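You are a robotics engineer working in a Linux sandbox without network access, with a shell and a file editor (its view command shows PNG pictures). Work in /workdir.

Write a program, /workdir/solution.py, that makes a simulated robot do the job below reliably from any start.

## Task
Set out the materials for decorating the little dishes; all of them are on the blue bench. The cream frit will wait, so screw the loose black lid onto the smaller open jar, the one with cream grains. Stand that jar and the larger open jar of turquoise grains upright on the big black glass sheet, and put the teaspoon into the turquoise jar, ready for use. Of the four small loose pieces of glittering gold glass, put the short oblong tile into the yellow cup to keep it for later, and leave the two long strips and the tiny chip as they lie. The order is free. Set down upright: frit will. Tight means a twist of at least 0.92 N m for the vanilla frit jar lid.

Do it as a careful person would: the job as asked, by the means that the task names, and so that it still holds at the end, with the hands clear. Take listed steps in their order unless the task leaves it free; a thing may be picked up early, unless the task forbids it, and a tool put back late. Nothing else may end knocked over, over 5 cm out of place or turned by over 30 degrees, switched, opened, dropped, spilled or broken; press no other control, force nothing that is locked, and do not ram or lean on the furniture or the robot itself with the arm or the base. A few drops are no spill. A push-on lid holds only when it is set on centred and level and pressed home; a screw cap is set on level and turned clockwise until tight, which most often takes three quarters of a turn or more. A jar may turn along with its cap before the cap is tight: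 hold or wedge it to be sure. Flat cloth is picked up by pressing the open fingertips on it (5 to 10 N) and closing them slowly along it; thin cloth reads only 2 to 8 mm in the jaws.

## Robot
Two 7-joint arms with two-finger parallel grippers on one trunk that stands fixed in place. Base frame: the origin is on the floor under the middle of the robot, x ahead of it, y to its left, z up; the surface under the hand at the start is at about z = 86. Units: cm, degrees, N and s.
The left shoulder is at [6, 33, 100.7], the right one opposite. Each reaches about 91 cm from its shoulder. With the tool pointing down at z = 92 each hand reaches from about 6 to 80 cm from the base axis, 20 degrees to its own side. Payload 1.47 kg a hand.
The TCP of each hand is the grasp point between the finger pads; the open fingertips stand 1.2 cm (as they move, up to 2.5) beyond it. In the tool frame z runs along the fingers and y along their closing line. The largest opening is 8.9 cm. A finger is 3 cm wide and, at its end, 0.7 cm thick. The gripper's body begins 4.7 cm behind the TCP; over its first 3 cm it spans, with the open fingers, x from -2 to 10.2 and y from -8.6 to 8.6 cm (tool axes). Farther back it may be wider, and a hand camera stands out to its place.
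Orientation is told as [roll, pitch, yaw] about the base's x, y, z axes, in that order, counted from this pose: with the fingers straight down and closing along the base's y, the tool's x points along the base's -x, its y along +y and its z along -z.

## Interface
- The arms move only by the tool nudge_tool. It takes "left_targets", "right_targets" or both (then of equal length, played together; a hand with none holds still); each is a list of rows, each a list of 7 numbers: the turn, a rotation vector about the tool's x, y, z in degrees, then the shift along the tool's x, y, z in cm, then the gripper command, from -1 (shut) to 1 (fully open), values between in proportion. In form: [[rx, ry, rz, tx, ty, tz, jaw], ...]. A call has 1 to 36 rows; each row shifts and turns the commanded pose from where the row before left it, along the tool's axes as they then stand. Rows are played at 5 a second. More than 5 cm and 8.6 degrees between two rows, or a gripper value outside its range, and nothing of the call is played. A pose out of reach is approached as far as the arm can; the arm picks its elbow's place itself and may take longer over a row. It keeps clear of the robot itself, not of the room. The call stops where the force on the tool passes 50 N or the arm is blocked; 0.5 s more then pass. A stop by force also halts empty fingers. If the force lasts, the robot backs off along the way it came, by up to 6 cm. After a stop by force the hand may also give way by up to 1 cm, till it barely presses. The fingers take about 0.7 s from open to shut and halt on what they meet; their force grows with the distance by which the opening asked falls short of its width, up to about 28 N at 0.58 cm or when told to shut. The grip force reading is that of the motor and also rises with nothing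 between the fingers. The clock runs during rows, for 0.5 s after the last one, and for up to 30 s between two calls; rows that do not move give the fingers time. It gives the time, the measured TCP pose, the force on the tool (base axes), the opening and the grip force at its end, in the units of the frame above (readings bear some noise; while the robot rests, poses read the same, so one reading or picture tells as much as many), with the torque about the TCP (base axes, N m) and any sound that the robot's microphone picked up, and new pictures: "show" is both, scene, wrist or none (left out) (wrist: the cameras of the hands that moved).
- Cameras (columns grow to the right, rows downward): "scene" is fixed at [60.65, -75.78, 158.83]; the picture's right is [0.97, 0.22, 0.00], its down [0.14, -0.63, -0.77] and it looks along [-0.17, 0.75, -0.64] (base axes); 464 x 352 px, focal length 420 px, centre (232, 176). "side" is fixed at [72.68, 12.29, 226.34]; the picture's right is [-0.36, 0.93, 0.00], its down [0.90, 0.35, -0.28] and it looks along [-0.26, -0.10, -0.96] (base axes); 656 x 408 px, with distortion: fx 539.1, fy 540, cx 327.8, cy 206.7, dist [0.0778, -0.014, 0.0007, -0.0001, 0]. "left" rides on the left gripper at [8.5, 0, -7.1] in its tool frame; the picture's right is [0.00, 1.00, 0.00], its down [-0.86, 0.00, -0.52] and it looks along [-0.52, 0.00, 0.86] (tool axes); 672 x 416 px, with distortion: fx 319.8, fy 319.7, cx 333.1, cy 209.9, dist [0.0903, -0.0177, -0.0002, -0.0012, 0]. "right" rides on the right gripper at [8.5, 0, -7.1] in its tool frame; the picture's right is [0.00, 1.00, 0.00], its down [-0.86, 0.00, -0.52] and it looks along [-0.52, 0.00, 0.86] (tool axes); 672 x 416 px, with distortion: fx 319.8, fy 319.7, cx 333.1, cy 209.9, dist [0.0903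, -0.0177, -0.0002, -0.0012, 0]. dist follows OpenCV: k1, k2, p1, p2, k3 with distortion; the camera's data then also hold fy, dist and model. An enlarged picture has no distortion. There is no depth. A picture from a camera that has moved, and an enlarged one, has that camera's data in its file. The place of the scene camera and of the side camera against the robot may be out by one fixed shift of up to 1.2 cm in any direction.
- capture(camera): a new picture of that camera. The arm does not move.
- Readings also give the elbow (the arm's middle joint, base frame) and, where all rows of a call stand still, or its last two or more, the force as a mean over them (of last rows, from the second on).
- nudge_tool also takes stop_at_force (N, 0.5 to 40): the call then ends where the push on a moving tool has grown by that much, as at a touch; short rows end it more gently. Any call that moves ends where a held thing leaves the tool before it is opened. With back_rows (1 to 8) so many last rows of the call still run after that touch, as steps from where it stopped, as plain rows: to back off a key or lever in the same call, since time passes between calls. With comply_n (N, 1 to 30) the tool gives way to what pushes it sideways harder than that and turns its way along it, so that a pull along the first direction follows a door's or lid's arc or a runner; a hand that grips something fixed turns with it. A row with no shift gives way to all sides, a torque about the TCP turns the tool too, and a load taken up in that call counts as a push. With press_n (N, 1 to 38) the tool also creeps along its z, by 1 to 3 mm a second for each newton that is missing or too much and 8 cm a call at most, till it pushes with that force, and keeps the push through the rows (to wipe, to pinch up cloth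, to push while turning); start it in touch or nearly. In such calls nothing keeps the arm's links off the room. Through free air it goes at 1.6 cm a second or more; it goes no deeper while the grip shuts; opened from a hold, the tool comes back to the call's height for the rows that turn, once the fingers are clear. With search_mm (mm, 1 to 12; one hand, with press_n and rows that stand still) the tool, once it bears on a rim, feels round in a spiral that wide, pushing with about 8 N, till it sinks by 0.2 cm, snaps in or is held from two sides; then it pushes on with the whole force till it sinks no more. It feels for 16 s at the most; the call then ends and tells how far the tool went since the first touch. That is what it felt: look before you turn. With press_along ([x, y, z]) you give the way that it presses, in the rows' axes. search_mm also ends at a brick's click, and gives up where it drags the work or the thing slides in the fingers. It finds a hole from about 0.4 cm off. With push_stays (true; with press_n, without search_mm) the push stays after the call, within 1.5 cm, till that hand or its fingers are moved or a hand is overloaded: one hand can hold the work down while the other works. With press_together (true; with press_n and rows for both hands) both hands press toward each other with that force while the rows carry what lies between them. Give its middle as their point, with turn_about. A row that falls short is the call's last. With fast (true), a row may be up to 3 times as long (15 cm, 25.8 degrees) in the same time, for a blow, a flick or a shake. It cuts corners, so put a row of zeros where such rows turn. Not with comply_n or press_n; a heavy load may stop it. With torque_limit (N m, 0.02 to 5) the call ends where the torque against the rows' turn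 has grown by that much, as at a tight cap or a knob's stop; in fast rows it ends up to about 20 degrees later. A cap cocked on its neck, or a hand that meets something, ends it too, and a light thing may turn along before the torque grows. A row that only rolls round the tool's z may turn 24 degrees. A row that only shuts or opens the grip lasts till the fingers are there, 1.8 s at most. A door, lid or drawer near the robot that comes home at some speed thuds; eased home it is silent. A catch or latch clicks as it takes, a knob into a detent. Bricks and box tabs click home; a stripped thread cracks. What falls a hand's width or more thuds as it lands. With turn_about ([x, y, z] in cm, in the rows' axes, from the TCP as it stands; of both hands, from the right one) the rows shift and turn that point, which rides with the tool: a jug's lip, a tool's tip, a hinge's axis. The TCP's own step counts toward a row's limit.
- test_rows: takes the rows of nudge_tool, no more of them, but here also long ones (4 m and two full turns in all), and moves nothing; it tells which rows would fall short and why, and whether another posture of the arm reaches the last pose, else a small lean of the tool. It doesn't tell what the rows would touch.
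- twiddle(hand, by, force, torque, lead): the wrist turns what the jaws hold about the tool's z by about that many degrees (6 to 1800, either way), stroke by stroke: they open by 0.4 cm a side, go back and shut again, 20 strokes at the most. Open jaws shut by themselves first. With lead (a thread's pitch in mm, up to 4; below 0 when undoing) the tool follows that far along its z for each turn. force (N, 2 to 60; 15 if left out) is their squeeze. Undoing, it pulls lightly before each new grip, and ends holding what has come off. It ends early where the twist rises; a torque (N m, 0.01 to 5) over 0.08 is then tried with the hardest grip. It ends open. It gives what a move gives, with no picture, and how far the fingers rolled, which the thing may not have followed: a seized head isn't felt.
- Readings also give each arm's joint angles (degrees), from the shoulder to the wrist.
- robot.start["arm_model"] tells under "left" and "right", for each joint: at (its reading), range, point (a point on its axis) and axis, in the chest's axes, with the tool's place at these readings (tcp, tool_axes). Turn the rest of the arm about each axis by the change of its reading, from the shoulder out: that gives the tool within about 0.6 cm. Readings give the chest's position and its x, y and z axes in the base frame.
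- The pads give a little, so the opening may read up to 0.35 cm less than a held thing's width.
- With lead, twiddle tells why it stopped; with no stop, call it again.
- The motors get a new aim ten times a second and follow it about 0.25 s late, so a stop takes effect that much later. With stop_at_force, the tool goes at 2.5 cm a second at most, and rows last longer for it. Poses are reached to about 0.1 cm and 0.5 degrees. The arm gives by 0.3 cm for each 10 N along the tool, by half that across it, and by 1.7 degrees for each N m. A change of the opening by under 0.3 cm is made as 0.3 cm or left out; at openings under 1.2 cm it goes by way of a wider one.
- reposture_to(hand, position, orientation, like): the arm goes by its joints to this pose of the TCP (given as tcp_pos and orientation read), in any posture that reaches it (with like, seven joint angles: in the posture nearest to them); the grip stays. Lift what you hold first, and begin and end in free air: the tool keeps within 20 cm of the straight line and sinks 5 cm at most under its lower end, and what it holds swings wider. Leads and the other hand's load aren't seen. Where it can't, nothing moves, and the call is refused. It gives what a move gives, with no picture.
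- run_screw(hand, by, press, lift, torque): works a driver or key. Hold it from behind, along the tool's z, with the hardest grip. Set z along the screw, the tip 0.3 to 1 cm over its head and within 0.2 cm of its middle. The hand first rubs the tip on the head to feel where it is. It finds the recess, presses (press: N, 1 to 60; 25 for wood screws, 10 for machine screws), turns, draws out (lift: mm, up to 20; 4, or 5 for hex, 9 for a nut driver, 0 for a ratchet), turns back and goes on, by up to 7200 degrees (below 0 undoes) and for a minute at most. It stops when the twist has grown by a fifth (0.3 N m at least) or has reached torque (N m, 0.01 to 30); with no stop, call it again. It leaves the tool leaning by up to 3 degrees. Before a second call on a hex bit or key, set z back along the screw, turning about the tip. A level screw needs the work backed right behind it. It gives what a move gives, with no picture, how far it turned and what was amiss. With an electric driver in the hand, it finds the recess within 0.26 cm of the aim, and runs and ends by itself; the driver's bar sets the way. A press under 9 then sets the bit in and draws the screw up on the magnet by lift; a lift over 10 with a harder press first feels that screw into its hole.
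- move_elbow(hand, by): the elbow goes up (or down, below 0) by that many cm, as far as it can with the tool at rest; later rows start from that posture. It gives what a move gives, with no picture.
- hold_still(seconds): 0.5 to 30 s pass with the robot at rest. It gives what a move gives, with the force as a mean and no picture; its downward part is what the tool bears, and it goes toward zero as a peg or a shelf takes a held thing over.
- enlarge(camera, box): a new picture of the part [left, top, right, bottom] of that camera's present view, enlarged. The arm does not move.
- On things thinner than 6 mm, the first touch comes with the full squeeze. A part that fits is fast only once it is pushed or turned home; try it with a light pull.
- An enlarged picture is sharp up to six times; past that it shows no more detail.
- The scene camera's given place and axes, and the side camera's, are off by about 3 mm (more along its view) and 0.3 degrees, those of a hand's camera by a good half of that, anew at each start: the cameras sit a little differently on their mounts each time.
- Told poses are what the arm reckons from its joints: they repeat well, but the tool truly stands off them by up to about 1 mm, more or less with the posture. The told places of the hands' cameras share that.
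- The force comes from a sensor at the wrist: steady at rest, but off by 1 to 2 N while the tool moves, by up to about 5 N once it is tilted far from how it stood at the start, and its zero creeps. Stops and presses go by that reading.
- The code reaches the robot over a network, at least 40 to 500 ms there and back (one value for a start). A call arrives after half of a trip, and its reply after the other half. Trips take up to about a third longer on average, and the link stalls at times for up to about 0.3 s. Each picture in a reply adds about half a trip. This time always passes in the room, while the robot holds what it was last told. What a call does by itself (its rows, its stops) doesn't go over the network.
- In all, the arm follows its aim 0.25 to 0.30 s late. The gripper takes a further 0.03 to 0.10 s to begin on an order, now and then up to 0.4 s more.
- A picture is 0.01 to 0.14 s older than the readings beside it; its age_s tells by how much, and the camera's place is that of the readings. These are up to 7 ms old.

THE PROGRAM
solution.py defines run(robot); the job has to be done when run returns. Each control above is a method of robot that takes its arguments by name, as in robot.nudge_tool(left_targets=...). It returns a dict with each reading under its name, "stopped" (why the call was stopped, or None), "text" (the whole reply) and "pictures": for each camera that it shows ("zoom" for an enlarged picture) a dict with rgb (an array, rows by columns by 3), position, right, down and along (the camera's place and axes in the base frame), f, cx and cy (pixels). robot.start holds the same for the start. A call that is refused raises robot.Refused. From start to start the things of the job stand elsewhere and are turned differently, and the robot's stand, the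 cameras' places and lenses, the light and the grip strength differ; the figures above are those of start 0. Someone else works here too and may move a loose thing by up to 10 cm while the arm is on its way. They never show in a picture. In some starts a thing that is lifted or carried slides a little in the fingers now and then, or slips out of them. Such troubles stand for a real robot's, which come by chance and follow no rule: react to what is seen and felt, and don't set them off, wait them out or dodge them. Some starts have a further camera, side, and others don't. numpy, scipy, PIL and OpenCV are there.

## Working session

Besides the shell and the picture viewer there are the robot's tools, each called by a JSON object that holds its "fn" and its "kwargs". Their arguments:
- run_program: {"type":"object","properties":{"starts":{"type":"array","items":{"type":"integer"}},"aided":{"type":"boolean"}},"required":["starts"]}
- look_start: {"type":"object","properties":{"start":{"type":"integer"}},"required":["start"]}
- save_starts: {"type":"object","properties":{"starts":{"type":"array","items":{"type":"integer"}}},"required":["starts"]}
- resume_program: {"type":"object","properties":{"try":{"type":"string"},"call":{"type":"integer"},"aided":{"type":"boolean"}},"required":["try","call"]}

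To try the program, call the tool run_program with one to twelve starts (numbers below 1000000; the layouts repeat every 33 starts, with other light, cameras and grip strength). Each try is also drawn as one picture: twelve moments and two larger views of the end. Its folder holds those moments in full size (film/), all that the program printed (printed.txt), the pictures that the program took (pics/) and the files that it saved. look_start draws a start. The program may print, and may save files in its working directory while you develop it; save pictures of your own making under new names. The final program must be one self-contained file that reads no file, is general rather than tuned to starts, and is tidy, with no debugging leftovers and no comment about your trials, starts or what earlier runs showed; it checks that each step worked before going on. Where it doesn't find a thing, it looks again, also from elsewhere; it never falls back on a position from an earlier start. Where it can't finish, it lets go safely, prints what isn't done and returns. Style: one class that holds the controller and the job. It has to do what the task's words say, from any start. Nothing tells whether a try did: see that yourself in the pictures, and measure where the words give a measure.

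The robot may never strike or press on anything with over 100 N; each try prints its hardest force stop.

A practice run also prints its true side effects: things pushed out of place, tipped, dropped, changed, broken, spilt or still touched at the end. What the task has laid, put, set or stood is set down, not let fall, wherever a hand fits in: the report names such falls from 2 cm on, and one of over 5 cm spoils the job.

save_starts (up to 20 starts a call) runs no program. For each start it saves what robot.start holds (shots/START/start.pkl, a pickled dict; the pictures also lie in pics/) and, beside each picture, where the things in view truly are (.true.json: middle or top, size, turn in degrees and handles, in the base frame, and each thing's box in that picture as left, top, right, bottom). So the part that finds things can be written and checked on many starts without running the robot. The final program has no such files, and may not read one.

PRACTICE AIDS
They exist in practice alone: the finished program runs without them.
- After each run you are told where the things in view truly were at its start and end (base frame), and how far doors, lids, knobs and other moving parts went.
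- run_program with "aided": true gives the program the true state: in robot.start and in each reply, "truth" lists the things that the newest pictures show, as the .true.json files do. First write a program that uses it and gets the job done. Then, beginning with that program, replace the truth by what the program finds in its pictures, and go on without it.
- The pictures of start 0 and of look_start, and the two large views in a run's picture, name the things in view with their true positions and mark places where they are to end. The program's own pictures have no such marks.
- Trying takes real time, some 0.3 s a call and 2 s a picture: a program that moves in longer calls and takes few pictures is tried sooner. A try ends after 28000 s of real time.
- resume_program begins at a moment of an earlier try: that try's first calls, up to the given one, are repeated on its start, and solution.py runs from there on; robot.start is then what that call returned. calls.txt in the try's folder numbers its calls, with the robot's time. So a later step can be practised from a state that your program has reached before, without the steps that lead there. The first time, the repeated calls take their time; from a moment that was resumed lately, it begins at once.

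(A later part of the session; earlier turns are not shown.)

```bash
cd /workdir; grep -v "find .* None" runs/012_start1/log.txt | cut -c1-200 | sed -n '22,175p' | grep -v "find"
```

```text
8 30.2 keep_tile l n8 p=[66.91,14.71,90.26] o=[0.0,-0.2,-123.4] F=[0.2,0.0,0.1] M=[0.01,0.05,0.0] w=2.37 g=0.1 q7=55 
9 33.2 keep_tile>touch_down l n17 p=[66.96,14.71,88.89] o=[0.0,-0.2,-123.4] F=[-0.1,0.1,0.8] M=[0.01,0.01,0.01] w=2.37 g=0.0 q7=55 STOP stopped in row 12 (left hand): the force on the tool changed by 
10 34.8 keep_tile>grasp>set_jaws l n2 p=[66.96,14.71,88.9] o=[0.0,-0.2,-123.4] F=[0.1,-0.1,0.2] M=[0.0,0.03,0.0] w=1.81 g=28.4 q7=55 
11 35.8 keep_tile>grasp l n1 p=[66.97,14.71,88.9] o=[0.0,-0.2,-123.4] F=[0.1,0.0,0.2] M=[0.01,0.03,0.0] w=1.81 g=27.8 q7=55 
12 37.4 keep_tile l n4 p=[66.92,14.75,90.67] o=[0.0,-0.2,-123.4] F=[0.2,0.0,0.0] M=[0.0,0.03,-0.01] w=1.81 g=28.1 q7=55 
13 40.6 locate>sight>fly l n12 p=[36.8,37.72,96.47] o=[-0.2,0.3,-127.8] F=[0.0,-0.1,0.0] M=[0.02,0.01,-0.01] w=1.81 g=28.0 q7=75 
14 keep_tile>locate>sight capture {'camera': 'left'} tile[36.3,36.9,94.1]/-127/1 cup[38.6,40.0,88.8]/88/0 van[35.0,3.8,90.5]/-54/0 tur[40.7,-19.1,91.5]/102/0 spn[38.2,-33.1,86.7]/136/0 lid[41.0,14.0,8
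15 42.6 keep_tile l n4 p=[38.78,40.35,94.97] o=[-0.2,0.4,-127.7] F=[0.0,0.1,0.1] M=[-0.02,0.01,-0.01] w=1.81 g=27.9 q7=72 
16 46.7 keep_tile>touch_down l n17 p=[38.81,40.34,90.09] o=[-0.2,0.3,-127.7] F=[0.1,0.0,0.2] M=[-0.01,0.02,-0.01] w=1.81 g=28.2 q7=72 
17 48.1 keep_tile>release>set_jaws l n2 p=[38.83,40.34,90.12] o=[-0.2,0.3,-127.7] F=[0.0,0.0,0.6] M=[-0.01,0.01,-0.01] w=2.15 g=0.0 q7=72 
18 49.5 keep_tile l n3 p=[38.81,40.35,91.06] o=[-0.2,0.3,-127.7] F=[0.0,0.1,-0.1] M=[-0.01,0.02,-0.01] w=2.15 g=0.1 q7=72 
19 50.9 keep_tile>set_jaws l n2 p=[38.82,40.36,91.07] o=[-0.2,0.3,-127.7] F=[0.1,0.1,0.0] M=[-0.01,0.02,-0.01] w=1.33 g=0.0 q7=72 
20 53.5 keep_tile>withdraw l n9 p=[38.74,40.3,107.04] o=[-0.1,0.4,-127.7] F=[0.2,0.1,0.1] M=[-0.01,0.03,-0.01] w=1.33 g=0.1 q7=70 
21 55.1 locate>sight>fly l n4 p=[35.61,36.24,102.0] o=[-0.2,0.4,-127.7] F=[0.2,0.0,0.1] M=[0.01,0.04,0.0] w=1.33 g=0.0 q7=76 
22 keep_tile>locate>sight capture {'camera': 'left'} tile[38.4,39.7,86.5]/-127/0 cup[38.8,40.3,88.8]/88/0 van[35.0,3.8,90.5]/-54/0 tur[40.7,-19.1,91.5]/102/0 spn[38.2,-33.1,86.7]/136/0 lid[41.0,14.0,8
23 58.8 park>to_viewpoint>fly l n13 p=[38.0,50.02,120.07] o=[0.3,0.0,-45.2] F=[0.0,-0.2,0.1] M=[0.03,0.0,-0.01] w=1.33 g=0.0 q7=124 
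24 66.8 surveys>to_viewpoint>fly r n36 p=[35.46,-17.39,126.29] o=[-0.1,-0.1,-45.1] F=[-0.3,0.0,0.2] M=[0.0,-0.04,0.0] w=8.88 g=0.1 q7=-102 
25 69.0 surveys>to_viewpoint>fly r n7 p=[34.97,-12.02,127.36] o=[0.0,0.2,0.1] F=[-0.1,-0.1,0.2] M=[0.01,-0.01,0.01] w=8.88 g=0.0 q7=-142 
26 stand_turquoise>free_spots>surveys capture {'camera': 'right'} tile[38.4,39.7,86.5]/-127/0 cup[38.8,40.3,88.8]/88/0 van[35.0,3.8,90.5]/-54/0 tur[40.7,-19.1,91.5]/102/0 spn[38.2,-33.1,86.7]/136/0
27 72.8 carry>take_round>set_jaws r n2 p=[34.98,-12.03,127.35] o=[0.0,0.2,0.0] F=[-0.1,0.0,0.2] M=[0.0,-0.02,0.01] w=8.4 g=0.1 q7=-142 
28 79.0 locate>sight>fly r n27 p=[40.69,-19.32,105.54] o=[-0.2,-0.2,171.4] F=[-0.2,0.0,0.4] M=[0.01,-0.03,0.0] w=8.4 g=0.0 q7=31 
29 take_round>locate>sight capture {'camera': 'right'} tile[38.4,39.7,86.5]/-127/0 cup[38.8,40.3,88.8]/88/0 van[35.0,3.8,90.5]/-54/0 tur[40.7,-19.1,91.5]/102/0 spn[38.2,-33.1,86.7]/136/0 lid[41.0,14.0
30 85.7 locate>sight>fly r n26 p=[40.45,-19.11,105.5] o=[-0.1,0.1,-8.5] F=[0.0,0.1,0.2] M=[-0.02,0.02,0.0] w=8.4 g=0.1 q7=-140 
31 take_round>locate>sight capture {'camera': 'right'} tile[38.4,39.7,86.5]/-127/0 cup[38.8,40.3,88.8]/88/0 van[35.0,3.8,90.5]/-54/0 tur[40.7,-19.1,91.5]/102/0 spn[38.2,-33.1,86.7]/136/0 lid[41.0,14.0
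32 88.5 stand_turquoise>carry>take_round r n7 p=[40.52,-19.2,100.21] o=[-0.1,0.1,-8.5] F=[0.0,0.0,0.1] M=[0.0,0.01,0.01] w=8.4 g=0.0 q7=-139 
33 90.7 stand_turquoise>carry>take_round r n7 p=[40.55,-19.23,97.63] o=[-0.1,0.1,-8.5] F=[0.1,0.1,0.3] M=[-0.02,0.01,0.01] w=8.4 g=0.1 q7=-140 
34 92.3 take_round>grasp>set_jaws r n2 p=[40.57,-19.15,97.71] o=[-0.1,0.0,-8.5] F=[-0.5,-0.2,3.0] M=[-0.03,0.0,0.02] w=6.47 g=27.9 q7=-140 
35 93.3 carry>take_round>grasp r n1 p=[40.57,-19.15,97.71] o=[-0.1,0.0,-8.5] F=[-0.5,-0.2,2.9] M=[-0.03,-0.01,0.01] w=6.47 g=28.1 q7=-140 
36 94.8 stand_turquoise>carry r n4 p=[40.56,-19.18,99.48] o=[0.0,0.0,-8.5] F=[-0.2,0.1,0.0] M=[-0.02,-0.02,0.01] w=4.07 g=2.7 q7=-140 STOP stopped in row 4 (right hand): the held thing left the tool; 
FREE HANDS
37 96.4 withdraw>release>set_jaws r n2 p=[40.57,-19.16,99.46] o=[0.0,0.0,-8.5] F=[0.1,0.2,0.0] M=[-0.03,0.02,0.01] w=5.33 g=0.1 q7=-140 
38 98.4 freed>free_hands>withdraw r n6 p=[40.54,-19.2,106.94] o=[0.0,0.0,-8.5] F=[0.0,0.3,0.1] M=[-0.05,0.0,0.0] w=5.33 g=0.0 q7=-140 
39 100.8 surveys>to_viewpoint>fly r n8 p=[34.96,-12.0,126.95] o=[-0.1,0.1,0.1] F=[0.1,0.0,-0.1] M=[-0.01,0.02,0.01] w=5.33 g=0.1 q7=-141 
40 stand_turquoise>free_spots>surveys capture {'camera': 'right'} tile[38.4,39.7,86.5]/-127/0 cup[38.8,40.3,88.8]/88/0 van[35.0,3.8,90.5]/-54/0 tur[40.7,-19.3,91.5]/100/0 spn[38.2,-33.1,86.7]/136/0
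41 104.6 carry>take_round>set_jaws r n2 p=[34.96,-12.01,126.95] o=[-0.1,0.1,0.1] F=[0.1,0.2,-0.1] M=[-0.02,0.01,0.0] w=8.4 g=0.1 q7=-141 
42 106.9 locate>sight>fly r n8 p=[40.5,-19.49,105.24] o=[0.0,0.1,-8.6] F=[0.1,0.4,0.3] M=[-0.06,0.02,0.0] w=8.4 g=0.1 q7=-140 
43 take_round>locate>sight capture {'camera': 'right'} tile[38.4,39.7,86.5]/-127/0 cup[38.8,40.3,88.8]/88/0 van[35.0,3.8,90.5]/-54/0 tur[40.7,-19.3,91.5]/100/0 spn[38.2,-33.1,86.7]/136/0 lid[41.0,14.0
44 109.8 stand_turquoise>carry>take_round r n7 p=[40.5,-19.47,99.93] o=[0.0,0.1,-8.6] F=[0.2,0.2,0.3] M=[-0.04,0.03,0.0] w=8.4 g=0.1 q7=-140 
45 112.0 stand_turquoise>carry>take_round r n7 p=[40.52,-19.48,97.34] o=[0.0,0.1,-8.6] F=[0.0,0.2,0.2] M=[-0.04,0.0,0.01] w=8.4 g=0.1 q7=-140 
46 113.6 take_round>grasp>set_jaws r n2 p=[40.52,-19.4,97.42] o=[-0.2,0.0,-8.5] F=[0.1,1.0,2.8] M=[-0.09,0.07,0.0] w=6.44 g=28.3 q7=-140 
47 114.5 carry>take_round>grasp r n1 p=[40.52,-19.4,97.42] o=[-0.1,0.0,-8.5] F=[0.2,1.0,2.9] M=[-0.09,0.08,0.0] w=6.44 g=27.7 q7=-140 
48 116.1 stand_turquoise>carry r n4 p=[40.53,-19.43,99.15] o=[0.0,0.1,-8.5] F=[0.3,0.3,-4.6] M=[-0.04,0.04,0.0] w=6.44 g=28.2 q7=-140 
49 124.9 stand_turquoise>carry>fly r n33 p=[58.98,-15.13,99.09] o=[0.0,0.1,-8.5] F=[0.1,-0.1,-4.7] M=[0.01,0.02,0.0] w=6.44 g=28.5 q7=-161 
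50 128.4 stand_turquoise>carry>touch_down r n18 p=[58.98,-15.12,97.71] o=[-0.1,0.1,-8.5] F=[0.1,0.3,-2.6] M=[-0.03,0.02,0.01] w=6.44 g=28.1 q7=-161 STOP stopped in row 14 (right hand): the force on th
51 129.7 carry>release>set_jaws r n2 p=[58.98,-15.12,97.72] o=[0.0,0.1,-8.5] F=[0.1,0.0,0.3] M=[-0.01,0.01,0.0] w=8.25 g=0.1 q7=-161 
52 131.5 locate>sight>fly r n5 p=[58.99,-15.19,105.27] o=[0.1,-0.1,-8.6] F=[0.2,-0.2,0.1] M=[0.04,0.03,0.01] w=8.25 g=0.0 q7=-160 
53 stand_turquoise>locate>sight capture {'camera': 'right'} tile[38.4,39.7,86.5]/-127/0 cup[38.8,40.3,88.8]/88/0 van[35.0,3.8,90.5]/-54/0 tur[59.1,-15.1,91.8]/99/0 spn[38.2,-33.1,86.7]/136/0 lid[41.0,
54 133.4 put_spoon>set_jaws r n2 p=[58.98,-15.18,105.24] o=[0.1,0.0,-8.5] F=[0.2,-0.4,0.2] M=[0.05,0.04,0.0] w=2.81 g=0.1 q7=-160 
55 136.4 locate>sight>fly r n11 p=[37.85,-33.16,99.85] o=[-0.1,-0.1,-44.4] F=[0.0,-0.2,0.2] M=[0.04,0.0,0.01] w=2.81 g=0.1 q7=-118 
56 put_spoon>locate>sight capture {'camera': 'right'} tile[38.4,39.7,86.5]/-127/0 cup[38.8,40.3,88.8]/88/0 van[35.0,3.8,90.5]/-54/0 tur[59.1,-15.1,91.8]/99/0 spn[38.2,-33.1,86.7]/136/0
57 140.0 put_spoon r n10 p=[40.49,-35.54,90.3] o=[0.2,30.0,-44.1] F=[0.2,-0.3,0.0] M=[0.04,0.04,0.0] w=2.81 g=0.0 q7=-159 
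58 143.0 put_spoon>touch_down r n15 p=[40.49,-35.56,88.93] o=[0.2,30.0,-44.2] F=[-0.1,-0.3,0.1] M=[0.06,0.08,-0.01] w=2.81 g=0.3 q7=-161 STOP stopped in row 11 (right hand): the force on the tool chan
59 144.2 put_spoon>grasp>set_jaws r n2 p=[40.46,-35.5,88.95] o=[0.2,30.0,-44.1] F=[0.0,-0.1,0.1] M=[-0.01,0.02,0.0] w=0.81 g=28.5 q7=-161 
60 145.2 put_spoon>grasp r n1 p=[40.47,-35.5,88.95] o=[0.2,30.0,-44.1] F=[-0.1,0.0,0.2] M=[0.01,0.02,0.0] w=0.81 g=27.9 q7=-161 
61 146.9 put_spoon r n5 p=[40.42,-35.51,91.91] o=[0.2,30.0,-44.1] F=[0.1,-0.4,-0.4] M=[0.05,0.03,-0.02] w=0.81 g=27.6 q7=-156 
62 152.5 put_spoon>fly r n20 p=[58.93,-15.1,109.69] o=[-0.1,-49.8,-51.3] F=[-0.2,0.4,-0.2] M=[-0.03,-0.01,-0.01] w=0.81 g=27.7 q7=-80 
63 157.3 put_spoon>touch_down r n16 p=[58.97,-15.06,101.83] o=[0.0,-49.8,-51.3] F=[-0.4,0.2,0.0] M=[0.01,-0.03,0.03] w=0.81 g=28.0 q7=-72 
64 161.7 put_spoon>touch_down r n23 p=[58.94,-15.08,98.6] o=[-0.1,-50.2,-51.3] F=[-0.8,0.6,1.1] M=[0.03,-0.04,0.04] w=0.81 g=27.6 q7=-69 STOP stopped in row 18 (right hand): the force on the tool chan
65 162.8 put_spoon>release>set_jaws r n2 p=[58.94,-15.07,98.59] o=[-0.2,-50.2,-51.2] F=[-0.6,0.1,0.1] M=[0.01,-0.06,0.05] w=1.59 g=0.0 q7=-69 
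66 165.4 put_spoon r n9 p=[55.07,-10.32,103.74] o=[-0.1,-50.2,-51.3] F=[-0.1,0.3,0.3] M=[0.0,0.0,-0.01] w=1.59 g=0.1 q7=-70 
67 167.0 put_spoon>withdraw r n4 p=[55.1,-10.3,107.04] o=[-0.1,-50.2,-51.3] F=[-0.4,0.2,0.2] M=[0.0,-0.03,0.02] w=1.59 g=0.1 q7=-74 
68 175.0 park>to_viewpoint>fly r n36 p=[40.49,-44.39,118.09] o=[0.3,-7.2,82.4] F=[0.5,-0.1,-0.5] M=[0.03,0.05,0.01] w=1.59 g=0.1 q7=89 
69 177.2 park>to_viewpoint>fly r n7 p=[38.01,-50.02,119.92] o=[0.3,0.0,45.1] F=[-0.1,-0.2,0.2] M=[0.03,-0.01,0.01] w=1.59 g=0.1 q7=118 
70 179.1 start_lid>take_round>set_jaws l n2 p=[38.0,50.0,120.05] o=[0.3,0.0,-45.3] F=[0.4,-0.2,0.4] M=[0.03,0.07,-0.01] w=8.51 g=0.1 q7=124 
71 183.0 locate>sight>fly l n16 p=[40.81,14.1,97.52] o=[0.1,0.0,-78.7] F=[0.2,-0.2,0.3] M=[0.04,0.05,0.0] w=8.51 g=0.1 q7=134 
72 take_round>locate>sight capture {'camera': 'left'} tile[38.4,39.7,86.5]/-127/0 cup[38.8,40.3,88.8]/88/0 van[35.0,3.8,90.5]/-54/0 tur[59.1,-15.1,91.8]/99/0 spn[60.3,-16.7,95.0]/129/72 lid[41.0,14.0,
73 189.3 locate>sight>fly l n25 p=[40.99,14.28,97.55] o=[-0.3,-0.4,101.1] F=[0.2,-0.2,0.3] M=[0.02,0.04,0.0] w=8.51 g=0.0 q7=-39 
74 take_round>locate>sight capture {'camera': 'left'} tile[38.4,39.7,86.5]/-127/0 cup[38.8,40.3,88.8]/88/0 van[35.0,3.8,90.5]/-54/0 tur[59.1,-15.1,91.8]/99/0 spn[60.3,-16.7,95.0]/129/72 lid[41.0,14.0,
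75 192.1 start_lid>take_round l n8 p=[41.0,14.23,90.74] o=[-0.3,-0.1,101.1] F=[0.4,-0.4,0.4] M=[0.06,0.07,0.0] w=8.51 g=0.2 q7=-42 
76 194.3 start_lid>take_round l n7 p=[41.01,14.27,88.15] o=[-0.3,-0.2,101.1] F=[0.1,-0.4,0.5] M=[0.07,0.02,0.0] w=8.51 g=0.1 q7=-44 
77 195.9 take_round>grasp>set_jaws l n2 p=[41.01,14.26,88.17] o=[-0.3,-0.1,101.1] F=[0.1,-0.4,0.5] M=[0.07,0.03,-0.01] w=6.7 g=27.5 q7=-44 
78 196.8 start_lid>take_round>grasp l n1 p=[41.01,14.26,88.17] o=[-0.3,-0.1,101.1] F=[0.1,-0.3,0.5] M=[0.04,0.02,0.0] w=6.7 g=28.0 q7=-44 
79 198.4 start_lid l n4 p=[40.97,14.25,89.98] o=[-0.3,-0.1,101.1] F=[0.2,-0.2,0.2] M=[0.04,0.03,-0.01] w=6.7 g=27.7 q7=-42 
80 201.2 locate>sight>fly l n10 p=[33.48,8.74,98.61] o=[-0.4,-0.2,104.5] F=[0.4,-0.2,0.4] M=[0.04,0.07,0.0] w=6.7 g=27.3 q7=-23 
81 start_lid>locate>sight capture {'camera': 'left'} tile[38.4,39.7,86.5]/-127/0 cup[38.8,40.3,88.8]/88/0 van[35.0,3.8,90.5]/-54/0 tur[59.1,-15.1,91.8]/99/0 spn[60.3,-16.7,95.0]/129/72 lid[33.6,8.5,97
82 207.4 locate>sight>fly l n25 p=[36.21,-0.8,98.53] o=[0.5,-0.1,-75.8] F=[0.1,0.0,0.2] M=[0.0,0.03,0.0] w=6.7 g=27.6 q7=153 
83 start_lid>locate>sight capture {'camera': 'left'} tile[38.4,39.7,86.5]/-127/0 cup[38.8,40.3,88.8]/88/0 van[35.0,3.8,90.5]/-54/0 tur[59.1,-15.1,91.8]/99/0 spn[60.3,-16.7,95.0]/129/72 lid[36.1,-0.6,9
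84 209.6 start_lid>seat_lid l n5 p=[34.93,3.84,98.62] o=[0.4,0.3,-75.4] F=[0.3,-0.2,0.4] M=[0.03,0.05,-0.01] w=6.7 g=27.9 q7=152 
85 211.2 start_lid>seat_lid l n4 p=[34.92,3.89,97.48] o=[0.4,0.3,-75.4] F=[0.1,0.0,0.4] M=[0.0,0.02,-0.01] w=6.7 g=27.8 q7=152 
86 212.3 start_lid>seat_lid>settle l n2 p=[35.14,3.75,97.49] o=[0.4,0.3,-75.4] F=[0.1,0.0,0.3] M=[0.01,0.02,-0.01] w=6.7 g=28.4 q7=152 
87 213.9 start_lid>seat_lid>touch_down l n15 p=[35.14,3.7,97.25] o=[0.4,0.3,-75.4] F=[0.2,0.0,1.1] M=[0.03,0.05,0.0] w=6.7 g=27.4 q7=152 STOP stopped in row 4 (left hand): the force on the tool change
88 215.2 start_lid>seat_lid l n3 p=[35.15,3.69,97.1] o=[-0.1,0.1,-75.4] F=[-0.4,-0.5,0.4] M=[0.03,0.03,-0.01] w=6.7 g=28.1 q7=152 
89 216.6 start_lid>seat_lid l n3 p=[35.16,3.73,97.7] o=[-0.1,0.1,-75.4] F=[0.3,-0.2,0.3] M=[0.03,0.06,-0.01] w=6.7 g=28.2 q7=152 
90 217.8 start_lid>seat_lid l n2 p=[35.06,3.84,97.55] o=[0.0,-0.3,-75.4] F=[0.3,-0.1,0.3] M=[0.02,0.05,-0.01] w=6.7 g=27.5 q7=152 
91 219.4 start_lid>seat_lid>touch_down l n15 p=[35.08,3.81,97.18] o=[0.0,-0.3,-75.4] F=[0.3,-0.1,0.6] M=[0.04,0.05,-0.01] w=6.7 g=28.8 q7=152 STOP stopped in row 5 (left hand): the force on the tool c
92 220.8 start_lid>seat_lid l n3 p=[35.08,3.79,97.16] o=[-0.1,-0.4,-75.4] F=[0.1,-0.4,2.4] M=[-0.03,0.06,0.0] w=6.7 g=27.8 q7=152 
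93 222.2 start_lid>seat_lid l n3 p=[35.01,3.84,97.63] o=[0.0,-0.3,-75.4] F=[0.3,0.0,0.2] M=[0.0,0.04,-0.01] w=6.7 g=27.8 q7=152 
94 223.4 start_lid>seat_lid l n2 p=[35.11,3.73,97.62] o=[-0.2,0.2,-75.4] F=[0.2,0.0,0.1] M=[0.0,0.04,0.0] w=6.7 g=27.8 q7=152 
95 224.5 start_lid>seat_lid>settle l n2 p=[34.96,3.77,97.61] o=[-0.2,0.2,-75.4] F=[0.2,-0.2,0.1] M=[0.04,0.03,-0.01] w=6.7 g=27.3 q7=152 
96 226.5 start_lid>seat_lid>touch_down l n15 p=[35.0,3.74,97.18] o=[-0.1,0.0,-75.4] F=[0.2,-0.2,0.7] M=[0.01,0.02,0.0] w=6.7 g=27.7 q7=152 STOP stopped in row 6 (left hand): the force on the tool chan
97 227.9 start_lid>seat_lid l n3 p=[34.97,3.78,97.17] o=[-0.1,-0.1,-75.4] F=[-0.1,0.1,2.7] M=[-0.02,0.02,-0.01] w=6.7 g=27.7 q7=152 
98 229.3 start_lid>seat_lid l n3 p=[34.93,3.81,97.58] o=[-0.1,0.0,-75.4] F=[0.4,-0.2,0.1] M=[0.04,0.06,-0.02] w=6.7 g=27.8 q7=152 
99 230.4 start_lid>seat_lid l n2 p=[35.0,3.72,97.55] o=[-0.1,0.0,-75.4] F=[0.2,-0.1,0.2] M=[0.01,0.05,-0.02] w=6.7 g=27.8 q7=152 
100 231.6 start_lid>seat_lid>settle l n2 p=[35.16,3.71,97.59] o=[-0.1,0.0,-75.4] F=[0.1,-0.1,0.3] M=[0.02,0.01,-0.01] w=6.7 g=28.0 q7=152 
101 233.3 start_lid>seat_lid>touch_down l n15 p=[35.15,3.65,97.18] o=[-0.2,0.0,-75.4] F=[0.2,0.1,0.7] M=[-0.01,0.02,-0.01] w=6.7 g=28.4 q7=152 STOP stopped in row 5 (left hand): the force on the tool 
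102 234.7 start_lid>seat_lid l n3 p=[35.14,3.62,97.19] o=[0.2,0.1,-75.4] F=[0.1,0.1,2.9] M=[-0.01,0.1,-0.01] w=6.7 g=27.2 q7=152 
103 236.1 start_lid>seat_lid l n3 p=[35.12,3.66,97.63] o=[0.3,0.1,-75.4] F=[0.1,-0.1,0.2] M=[0.03,0.02,-0.01] w=6.7 g=27.9 q7=152 
104 237.3 start_lid>seat_lid l n2 p=[34.97,3.68,97.62] o=[0.3,0.1,-75.4] F=[-0.1,-0.1,0.2] M=[0.03,0.0,-0.02] w=6.7 g=28.1 q7=152 
105 238.5 start_lid>seat_lid>settle l n2 p=[34.97,3.68,97.62] o=[0.3,0.1,-75.4] F=[0.0,-0.2,0.1] M=[0.04,0.02,-0.01] w=6.7 g=28.4 q7=152 
106 241.5 start_lid>seat_lid>touch_down l n15 p=[35.02,3.63,96.26] o=[0.3,0.1,-75.4] F=[0.4,-0.1,0.6] M=[0.01,0.05,0.0] w=6.7 g=27.9 q7=152 STOP stopped in row 11 (left hand): the force on the tool ch
107 249.4 start_lid l n36 p=[35.13,3.77,96.01] o=[-0.4,0.1,22.2] F=[0.4,-0.5,6.4] M=[-0.1,-0.03,0.04] w=6.7 g=27.9 q7=-107 
108 251.2 start_lid l n5 p=[35.18,3.64,95.98] o=[-0.5,0.0,-15.5] F=[0.9,-2.3,5.9] M=[-0.12,0.12,0.06] w=6.7 g=27.9 q7=-143 
109 253.0 start_lid>release>set_jaws l n2 p=[35.18,3.64,95.98] o=[-0.5,0.0,-15.6] F=[0.2,-0.1,0.3] M=[0.02,0.04,-0.01] w=7.96 g=0.0 q7=-143 
110 254.8 locate>sight>fly l n5 p=[35.08,3.92,105.31] o=[0.1,0.0,-15.1] F=[0.1,-0.2,0.1] M=[0.03,0.03,-0.01] w=7.96 g=0.0 q7=-142 
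111 tighten_lid>locate>sight capture {'camera': 'left'} tile[38.4,39.7,86.5]/-127/0 cup[38.8,40.3,88.8]/88/0 van[34.9,3.6,90.5]/-146/0 tur[59.1,-15.1,91.8]/99/0 spn[60.3,-16.7,95.0]/129/72 lid[34.9,3.
112 263.3 park>to_viewpoint>fly l n36 p=[37.32,40.92,116.83] o=[-0.1,-0.3,-110.9] F=[0.1,0.1,0.3] M=[0.0,0.03,0.0] w=7.96 g=0.2 q7=64 
113 266.1 park>to_viewpoint>fly l n10 p=[37.89,50.05,119.74] o=[0.0,-0.2,-44.8] F=[0.2,-0.4,0.1] M=[0.08,0.04,-0.02] w=7.96 g=0.0 q7=112 
114 267.9 tighten_lid>set_jaws r n2 p=[38.03,-50.01,119.92] o=[0.3,0.0,45.1] F=[-0.2,0.4,0.1] M=[-0.05,-0.03,0.0] w=8.88 g=0.0 q7=118 
115 273.4 tighten_lid>reposture r n0 p=[34.87,-1.14,117.01] o=[-1.8,85.1,-91.5] F=[0.3,0.0,-0.1] M=[0.0,0.01,0.04] w=8.88 g=0.0 q7=-112 
116 277.0 tighten_lid r n14 p=[34.97,-1.34,94.48] o=[1.9,84.7,-88.4] F=[0.2,0.0,-0.4] M=[0.04,0.0,0.02] w=8.88 g=0.0 q7=-153 
117 281.4 tighten_lid r n18 p=[34.98,3.65,91.41] o=[1.7,84.7,-88.6] F=[0.0,0.1,-0.1] M=[0.0,0.0,0.0] w=8.88 g=0.1 q7=-159 
118 283.0 tighten_lid>set_jaws r n2 p=[34.96,3.65,91.42] o=[2.4,84.8,-87.8] F=[-0.1,0.0,-0.1] M=[-0.01,0.0,-0.02] w=7.33 g=27.8 q7=-159 
119 283.9 tighten_lid r n1 p=[34.96,3.65,91.42] o=[2.4,84.8,-87.8] F=[0.0,0.0,-0.2] M=[0.0,0.0,0.0] w=7.33 g=27.5 q7=-159 
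120 287.7 tighten_lid>fly l n15 p=[34.77,3.83,105.17] o=[0.1,0.3,-65.1] F=[0.3,-0.2,0.3] M=[0.03,0.06,-0.01] w=7.96 g=0.0 q7=154 
121 tighten_lid capture {'camera': 'left'} tile[38.4,39.7,86.5]/-127/0 cup[38.8,40.3,88.8]/88/0 van[35.0,3.7,90.5]/-146/0 tur[59.1,-15.1,91.8]/99/0 spn[60.3,-16.6,95.0]/130/72 lid[35.0,3.7,94.6]/153/0
122 290.7 tighten_lid l n9 p=[34.88,3.99,98.0] o=[0.0,0.0,-65.1] F=[0.2,-0.3,0.3] M=[0.06,0.04,-0.01] w=7.96 g=0.0 q7=154 
123 292.9 tighten_lid l n7 p=[34.91,3.97,95.47] o=[0.0,0.0,-65.1] F=[0.2,-0.3,0.4] M=[0.06,0.04,-0.01] w=7.96 g=0.0 q7=154 
124 294.4 tighten_lid>twist_tight>set_jaws l n2 p=[34.9,3.96,95.52] o=[-0.1,0.0,-65.1] F=[-0.5,-0.1,0.7] M=[0.03,0.05,0.0] w=6.7 g=27.7 q7=154 
```

```bash
cd /workdir; grep -v "find .* None" runs/012_start7/log.txt | cut -c1-220 | tail -n +9; ls -la --time-style=full-iso runs/012_start*/log.txt runs/012_start*/v005* runs/012_start*/film.png
```

```text
        find turquoise {'place': [44.03, -20.6], 'score': 1.0, 'grown': 0.01}
        find vanilla {'place': [29.18, 20.52], 'score': 0.77, 'grown': -0.03}
1 12.3 park>to_viewpoint>fly r n36 p=[37.84,-44.81,119.85] o=[-0.1,-0.3,90.0] F=[-0.3,0.0,-0.1] M=[-0.01,-0.04,0.0] w=8.89 g=0.0 q7=73 
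2 14.5 park>to_viewpoint>fly r n7 p=[38.01,-50.04,120.07] o=[0.0,0.0,44.8] F=[0.1,-0.1,0.0] M=[0.02,0.02,0.0] w=8.89 g=0.0 q7=110 
3 16.0 keep_tile>set_jaws l n2 p=[34.78,17.99,124.84] o=[0.0,0.0,-0.1] F=[0.1,0.1,0.2] M=[0.0,0.03,-0.01] w=2.38 g=0.1 q7=-139 
4 20.0 locate>sight>fly l n16 p=[66.12,18.67,97.05] o=[-0.1,0.2,57.0] F=[-0.3,-0.2,0.2] M=[0.03,-0.04,-0.01] w=2.38 g=0.1 q7=-125 
5 keep_tile>locate>sight capture {'camera': 'left'} tile[66.3,18.7,86.4]/-123/0 cup[59.7,28.9,88.8]/-63/0 van[29.3,20.6,90.5]/-132/0 tur[44.2,-20.6,91.5]/66/0 spn[29.5,-9.1,86.7]/129/0 lid[41.0,19.0,86.8]/-90/0
        find cup {'place': [59.7, 28.72], 'score': 0.88, 'grown': -0.01}
        find tile {'place': [66.25, 18.53], 'heading': 57.07, 'score': 0.9}
6 26.6 locate>sight>fly l n26 p=[66.26,18.6,97.06] o=[0.1,0.2,-122.8] F=[0.0,0.0,0.1] M=[0.0,0.0,0.0] w=2.38 g=0.0 q7=46 
7 keep_tile>locate>sight capture {'camera': 'left'} tile[66.3,18.7,86.4]/-123/0 cup[59.7,28.9,88.8]/-63/0 van[29.3,20.6,90.5]/-132/0 tur[44.2,-20.6,91.5]/66/0 spn[29.5,-9.1,86.7]/129/0 lid[41.0,19.0,86.8]/-90/0
        find cup {'place': [59.97, 28.86], 'score': 0.56, 'grown': -0.01}
        find lid {'place': [41.28, 19.14], 'score': 0.56, 'grown': 0.0}
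        find tile {'place': [66.51, 18.82], 'heading': 56.84, 'score': 0.89}
8 29.7 keep_tile l n8 p=[66.75,19.36,90.23] o=[0.0,0.0,-122.9] F=[0.1,0.0,0.0] M=[0.01,0.03,-0.01] w=2.38 g=0.1 q7=42 
9 30.8 keep_tile>settle l n2 p=[66.8,19.31,90.23] o=[0.0,0.1,-122.9] F=[-0.1,-0.1,0.0] M=[0.02,-0.01,-0.01] w=2.38 g=0.1 q7=43 
10 34.1 keep_tile>touch_down l n17 p=[66.88,19.38,88.82] o=[0.0,0.1,-122.9] F=[0.3,0.0,0.5] M=[0.04,0.05,0.0] w=2.38 g=0.2 q7=42 STOP stopped in row 13 (left hand): the force on the tool changed by as much as was asked; 
11 35.6 keep_tile>grasp>set_jaws l n2 p=[66.87,19.38,88.83] o=[0.0,0.1,-122.9] F=[0.2,-0.2,0.1] M=[0.04,0.05,0.0] w=1.79 g=28.0 q7=42 
12 36.6 keep_tile>grasp l n1 p=[66.87,19.38,88.83] o=[0.0,0.1,-122.9] F=[0.1,-0.2,0.1] M=[0.04,0.02,0.0] w=1.79 g=28.3 q7=42 
13 38.2 keep_tile l n4 p=[66.85,19.38,90.57] o=[0.0,0.1,-122.9] F=[0.0,0.2,-0.2] M=[-0.01,0.02,-0.01] w=1.79 g=28.8 q7=43 
14 40.6 locate>sight>fly l n8 p=[58.27,26.39,96.44] o=[0.2,-0.1,-124.6] F=[0.1,0.2,-0.2] M=[-0.01,0.02,-0.01] w=0.0 g=21.9 q7=32 STOP stopped in row 8 (left hand): the held thing left the tool; the commanded pose is now 
FREE HANDS
15 41.7 withdraw>release>set_jaws l n2 p=[58.26,26.37,96.44] o=[0.1,-0.1,-124.6] F=[0.2,0.0,-0.2] M=[0.0,0.04,-0.01] w=1.21 g=0.1 q7=32 
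16 43.9 freed>free_hands>withdraw l n7 p=[58.29,26.44,106.99] o=[0.1,-0.1,-124.6] F=[-0.1,0.0,-0.4] M=[0.02,0.0,-0.03] w=1.21 g=0.0 q7=37 
17 45.2 keep_tile>set_jaws l n2 p=[58.28,26.44,106.98] o=[0.1,-0.1,-124.6] F=[0.0,-0.1,-0.4] M=[0.03,0.01,-0.03] w=2.42 g=0.1 q7=37 
FREE HANDS
FREE HANDS
camera error {'left': array([0.19383104, 0.03238674])}
-rw-r--r-- 1 agent agent 1476281 1970-01-01 00:00:00.000000000 +0000 runs/012_start1/film.png
-rw-r--r-- 1 agent agent   74764 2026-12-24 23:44:39.083379219 +0000 runs/012_start1/log.txt
-rw-r--r-- 1 agent agent  841274 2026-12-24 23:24:57.344538916 +0000 runs/012_start1/v005_left.pkl
-rw-r--r-- 1 agent agent 1376851 1970-01-01 00:00:00.000000000 +0000 runs/012_start26/film.png
-rw-r--r-- 1 agent agent  107208 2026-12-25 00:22:28.367581819 +0000 runs/012_start26/log.txt
-rw-r--r-- 1 agent agent  841273 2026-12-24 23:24:57.246120032 +0000 runs/012_start26/v005_left.pkl
-rw-r--r-- 1 agent agent 1257707 1970-01-01 00:00:00.000000000 +0000 runs/012_start7/film.png
-rw-r--r-- 1 agent agent    3853 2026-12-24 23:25:18.794274824 +0000 runs/012_start7/log.txt
-rw-r--r-- 1 agent agent  841278 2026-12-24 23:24:58.045509345 +0000 runs/012_start7/v005_left.pkl
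```

```bash
cd /workdir; grep -v "find " runs/012_start1/log.txt | cut -c1-175 | awk '$1>=124 && $1<=175'; grep -n -B3 -A3 "reach\|REFUS" runs/012_start1/log.txt | cut -c1-220 | head -40
```

```text
124 294.4 tighten_lid>twist_tight>set_jaws l n2 p=[34.9,3.96,95.52] o=[-0.1,0.0,-65.1] F=[-0.5,-0.1,0.7] M=[0.03,0.05,0.0] w=6.7 g=27.7 q7=154 
125 297.9 tighten_lid>twist_tight l n20 p=[34.96,3.97,95.48] o=[-0.2,0.0,-102.5] F=[0.0,0.9,0.6] M=[0.02,0.07,-0.36] w=6.7 g=27.8 q7=118 STOP stopped in row 14 (left hand): th
126 299.1 tighten_lid>twist_tight l n2 p=[35.0,3.97,95.46] o=[-0.1,0.0,-102.3] F=[0.2,0.8,0.2] M=[-0.07,0.02,-0.37] w=6.7 g=27.5 q7=118 
127 300.3 tighten_lid>twist_tight l n8 p=[35.01,3.98,95.46] o=[-0.2,0.0,-104.2] F=[-0.7,-0.1,0.6] M=[0.11,0.06,-0.24] w=6.7 g=27.7 q7=116 STOP stopped in row 3 (left hand): th
128 301.5 tighten_lid>twist_tight l n2 p=[35.03,3.98,95.46] o=[-0.2,-0.1,-104.2] F=[-0.2,-0.7,0.3] M=[0.18,0.03,-0.37] w=6.7 g=28.2 q7=116 
129 302.6 tighten_lid>twist_tight l n7 p=[35.05,3.99,95.46] o=[-0.2,-0.1,-106.1] F=[-0.9,0.4,1.0] M=[0.15,-0.01,-0.41] w=6.7 g=27.8 q7=114 STOP stopped in row 3 (left hand): t
130 303.8 tighten_lid>twist_tight l n2 p=[35.07,3.99,95.46] o=[-0.2,0.0,-106.0] F=[-0.4,0.1,0.3] M=[-0.09,0.0,-0.4] w=6.7 g=27.7 q7=114 
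131 304.8 tighten_lid>twist_tight l n1 p=[35.08,3.99,95.46] o=[-0.2,0.0,-106.4] F=[0.2,-0.2,0.2] M=[0.02,0.02,-0.29] w=6.7 g=27.8 q7=114 
132 306.2 twist_tight>release>set_jaws l n2 p=[35.08,3.99,95.46] o=[-0.2,-0.1,-106.4] F=[-0.1,-0.1,0.3] M=[0.03,0.01,-0.01] w=7.96 g=0.0 q7=114 
133 308.4 tighten_lid>twist_tight l n7 p=[35.0,3.91,95.67] o=[-0.2,-0.1,-64.9] F=[0.1,-0.3,0.3] M=[0.05,0.02,-0.02] w=7.96 g=0.1 q7=154 
134 309.7 tighten_lid>twist_tight>set_jaws l n2 p=[34.97,3.89,95.69] o=[-0.3,-0.1,-64.5] F=[-0.2,0.0,0.1] M=[0.02,0.08,0.0] w=6.59 g=27.5 q7=155 
135 310.8 tighten_lid>twist_tight l n20 p=[34.95,3.88,95.7] o=[-0.2,-0.1,-65.7] F=[-0.3,0.5,0.3] M=[-0.06,0.13,-0.17] w=6.59 g=27.3 q7=154 STOP stopped in row 2 (left hand): t
136 312.0 tighten_lid>twist_tight l n2 p=[34.99,3.87,95.7] o=[-0.2,-0.2,-65.7] F=[0.0,-0.7,0.3] M=[0.12,0.13,-0.37] w=6.59 g=27.5 q7=154 
137 313.2 tighten_lid>twist_tight l n20 p=[35.03,3.89,95.69] o=[-0.3,-0.1,-67.4] F=[-0.2,0.0,0.5] M=[0.03,0.11,-0.16] w=6.59 g=27.2 q7=152 STOP stopped in row 3 (left hand): t
138 314.4 tighten_lid>twist_tight l n2 p=[35.05,3.9,95.69] o=[-0.2,-0.2,-67.4] F=[-0.3,-0.1,0.2] M=[0.04,0.05,-0.13] w=6.59 g=27.5 q7=152 
139 315.6 tighten_lid>twist_tight l n20 p=[35.05,3.89,95.68] o=[-0.2,-0.2,-68.5] F=[-0.3,0.1,0.4] M=[0.02,0.12,-0.01] w=6.59 g=27.4 q7=151 STOP stopped in row 3 (left hand): t
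140 316.8 tighten_lid>twist_tight l n2 p=[35.07,3.89,95.69] o=[-0.2,-0.2,-68.5] F=[-0.3,-0.3,0.1] M=[0.04,0.06,-0.03] w=6.59 g=27.3 q7=151 
141 317.9 tighten_lid>twist_tight l n19 p=[35.11,3.88,95.71] o=[-0.1,-0.2,-69.4] F=[-0.3,0.1,0.4] M=[0.03,0.07,-0.04] w=6.59 g=27.8 q7=150 STOP stopped in row 2 (left hand): t
142 319.1 tighten_lid>twist_tight l n2 p=[35.12,3.88,95.71] o=[-0.1,-0.2,-69.4] F=[0.0,-0.1,0.1] M=[0.03,0.07,-0.06] w=6.59 g=27.9 q7=150 
143 320.2 tighten_lid>twist_tight l n19 p=[35.15,3.9,95.68] o=[-0.2,-0.2,-70.7] F=[0.0,0.2,0.6] M=[0.07,0.02,-0.38] w=6.59 g=27.7 q7=148 STOP stopped in row 3 (left hand): the
144 321.4 tighten_lid>twist_tight l n2 p=[35.13,3.9,95.68] o=[-0.1,-0.2,-70.6] F=[0.1,-0.2,0.2] M=[0.05,0.06,-0.13] w=6.59 g=28.0 q7=149 
145 322.6 tighten_lid>twist_tight l n19 p=[35.19,3.92,95.68] o=[-0.2,-0.3,-71.9] F=[0.1,-0.1,0.2] M=[0.06,0.06,-0.03] w=6.59 g=27.4 q7=147 STOP stopped in row 3 (left hand): t
146 323.9 tighten_lid>twist_tight l n2 p=[35.2,3.92,95.67] o=[-0.2,-0.3,-71.9] F=[0.0,-0.3,0.1] M=[0.06,0.07,-0.05] w=6.59 g=27.7 q7=147 
147 325.1 tighten_lid>twist_tight l n18 p=[35.3,3.93,95.67] o=[-0.3,-0.3,-72.6] F=[0.0,0.0,0.5] M=[0.05,0.04,-0.04] w=6.59 g=27.6 q7=146 STOP stopped in row 2 (left hand): the
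148 326.2 tighten_lid>twist_tight l n2 p=[35.29,3.92,95.67] o=[0.0,-0.2,-72.6] F=[0.4,-0.5,0.4] M=[-0.02,0.11,-0.03] w=6.59 g=27.9 q7=147 
149 327.3 tighten_lid>twist_tight l n18 p=[35.34,3.94,95.66] o=[-0.2,-0.3,-73.3] F=[-0.1,0.0,0.6] M=[0.06,0.03,-0.03] w=6.59 g=27.5 q7=146 STOP stopped in row 2 (left hand): t
150 328.5 tighten_lid>twist_tight l n2 p=[35.35,3.94,95.66] o=[-0.3,-0.3,-73.2] F=[0.0,-0.4,0.2] M=[0.06,0.05,-0.04] w=6.59 g=27.8 q7=146 
151 329.6 tighten_lid>twist_tight l n18 p=[35.37,3.95,95.72] o=[-0.2,-0.3,-74.2] F=[0.0,0.0,0.3] M=[0.08,0.05,-0.04] w=6.59 g=27.9 q7=145 STOP stopped in row 2 (left hand): th
152 330.8 tighten_lid>twist_tight l n2 p=[35.38,3.95,95.71] o=[-0.2,-0.3,-74.2] F=[-0.1,-0.3,0.1] M=[0.07,0.05,-0.06] w=6.59 g=28.0 q7=145 
153 331.9 tighten_lid>twist_tight l n17 p=[35.42,3.95,95.72] o=[-0.1,-0.3,-75.0] F=[0.0,-0.1,0.3] M=[0.05,0.06,0.01] w=6.59 g=27.3 q7=144 STOP stopped in row 3 (left hand): th
154 333.1 tighten_lid>twist_tight l n2 p=[35.47,3.93,95.72] o=[-0.1,-0.3,-75.0] F=[0.0,-0.2,0.1] M=[0.04,0.07,-0.02] w=6.59 g=28.5 q7=144 
155 334.2 tighten_lid>twist_tight l n17 p=[35.51,3.94,95.72] o=[-0.2,-0.3,-75.9] F=[-0.2,0.0,0.3] M=[0.09,0.05,-0.03] w=6.59 g=27.6 q7=143 STOP stopped in row 2 (left hand): t
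156 335.4 tighten_lid>twist_tight l n2 p=[35.52,3.94,95.71] o=[-0.2,-0.3,-75.9] F=[0.0,-0.3,0.1] M=[0.08,0.07,-0.04] w=6.59 g=27.6 q7=143 
157 336.5 tighten_lid>twist_tight l n17 p=[35.56,3.94,95.71] o=[-0.3,-0.4,-76.6] F=[0.2,-0.2,0.1] M=[0.07,0.04,0.03] w=6.59 g=27.3 q7=142 STOP stopped in row 3 (left hand): th
158 337.7 tighten_lid>twist_tight l n2 p=[35.55,3.93,95.71] o=[0.0,-0.3,-76.6] F=[0.5,-0.7,0.1] M=[0.01,0.07,0.04] w=6.59 g=27.1 q7=143 
159 338.8 tighten_lid>twist_tight l n17 p=[35.6,3.94,95.7] o=[-0.2,-0.3,-77.3] F=[-0.3,0.1,0.4] M=[0.07,0.04,0.01] w=6.59 g=27.6 q7=142 STOP stopped in row 2 (left hand): the 
160 340.0 tighten_lid>twist_tight l n2 p=[35.6,3.94,95.7] o=[-0.2,-0.3,-77.3] F=[-0.1,-0.3,0.3] M=[0.08,0.05,-0.01] w=6.59 g=27.1 q7=142 
161 341.1 tighten_lid>twist_tight l n16 p=[35.67,3.92,95.68] o=[-0.3,-0.3,-78.0] F=[0.1,-0.2,0.4] M=[0.05,0.06,0.03] w=6.59 g=27.9 q7=141 STOP stopped in row 2 (left hand): th
162 342.2 tighten_lid>twist_tight l n2 p=[35.67,3.92,95.68] o=[-0.3,-0.3,-77.9] F=[0.2,-0.4,0.2] M=[0.05,0.06,0.02] w=6.59 g=28.2 q7=141 
163 343.3 tighten_lid>twist_tight l n16 p=[35.71,3.91,95.69] o=[-0.1,-0.3,-78.5] F=[-0.1,-0.1,0.4] M=[0.03,0.06,0.04] w=6.59 g=27.4 q7=141 STOP stopped in row 2 (left hand): t
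164 344.5 tighten_lid>twist_tight l n2 p=[35.72,3.91,95.69] o=[-0.1,-0.3,-78.5] F=[-0.1,-0.4,0.1] M=[0.06,0.05,0.01] w=6.59 g=27.0 q7=141 
165 345.6 tighten_lid>twist_tight l n16 p=[35.78,3.92,95.69] o=[-0.2,-0.4,-79.2] F=[0.1,0.1,0.2] M=[0.07,0.02,0.01] w=6.59 g=26.8 q7=140 STOP stopped in row 2 (left hand): the
166 346.8 tighten_lid>twist_tight l n2 p=[35.78,3.92,95.69] o=[-0.2,-0.4,-79.2] F=[-0.1,-0.5,0.2] M=[0.05,0.02,-0.01] w=6.59 g=27.3 q7=140 
167 347.9 tighten_lid>twist_tight l n16 p=[35.82,3.92,95.69] o=[-0.2,-0.4,-79.6] F=[0.2,-0.1,0.3] M=[0.04,0.04,0.0] w=6.59 g=27.7 q7=139 STOP stopped in row 2 (left hand): the
168 349.1 tighten_lid>twist_tight l n2 p=[35.83,3.92,95.69] o=[-0.2,-0.4,-79.6] F=[0.2,-0.4,0.2] M=[0.06,0.05,0.0] w=6.59 g=28.0 q7=139 
169 350.1 tighten_lid>twist_tight l n1 p=[35.83,3.92,95.69] o=[-0.2,-0.4,-79.6] F=[0.1,-0.3,0.2] M=[0.04,0.03,0.01] w=6.59 g=27.2 q7=139 
170 351.5 twist_tight>release>set_jaws l n2 p=[35.82,3.92,95.68] o=[-0.2,-0.4,-79.6] F=[0.0,-0.2,0.2] M=[0.03,0.02,-0.02] w=7.81 g=0.1 q7=139 
171 352.9 tighten_lid>twist_tight l n3 p=[35.02,3.89,95.75] o=[0.1,0.1,-65.7] F=[2.4,-0.7,-0.2] M=[0.05,0.01,-0.04] w=7.84 g=1.6 q7=154 
172 354.5 tighten_lid>twist_tight>set_jaws l n2 p=[35.41,4.01,96.05] o=[0.6,-0.2,-65.3] F=[7.4,3.0,5.8] M=[0.09,-0.13,0.04] w=6.62 g=27.6 q7=154 
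173 355.6 tighten_lid>twist_tight l n20 p=[35.39,4.03,96.06] o=[0.5,-0.4,-65.7] F=[0.5,-0.6,0.6] M=[0.06,0.03,0.15] w=6.62 g=27.7 q7=153 STOP stopped in row 2 (left hand): the
174 356.8 tighten_lid>twist_tight l n2 p=[35.42,4.05,96.06] o=[0.3,-0.5,-65.6] F=[0.7,-0.3,0.5] M=[0.12,-0.06,0.04] w=6.62 g=27.3 q7=153 
175 357.8 tighten_lid>twist_tight l n20 p=[35.44,4.03,96.06] o=[0.4,-0.5,-66.1] F=[-0.1,-0.3,0.5] M=[0.05,0.02,0.04] w=6.62 g=27.6 q7=153 STOP stopped in row 2 (left hand): th
```

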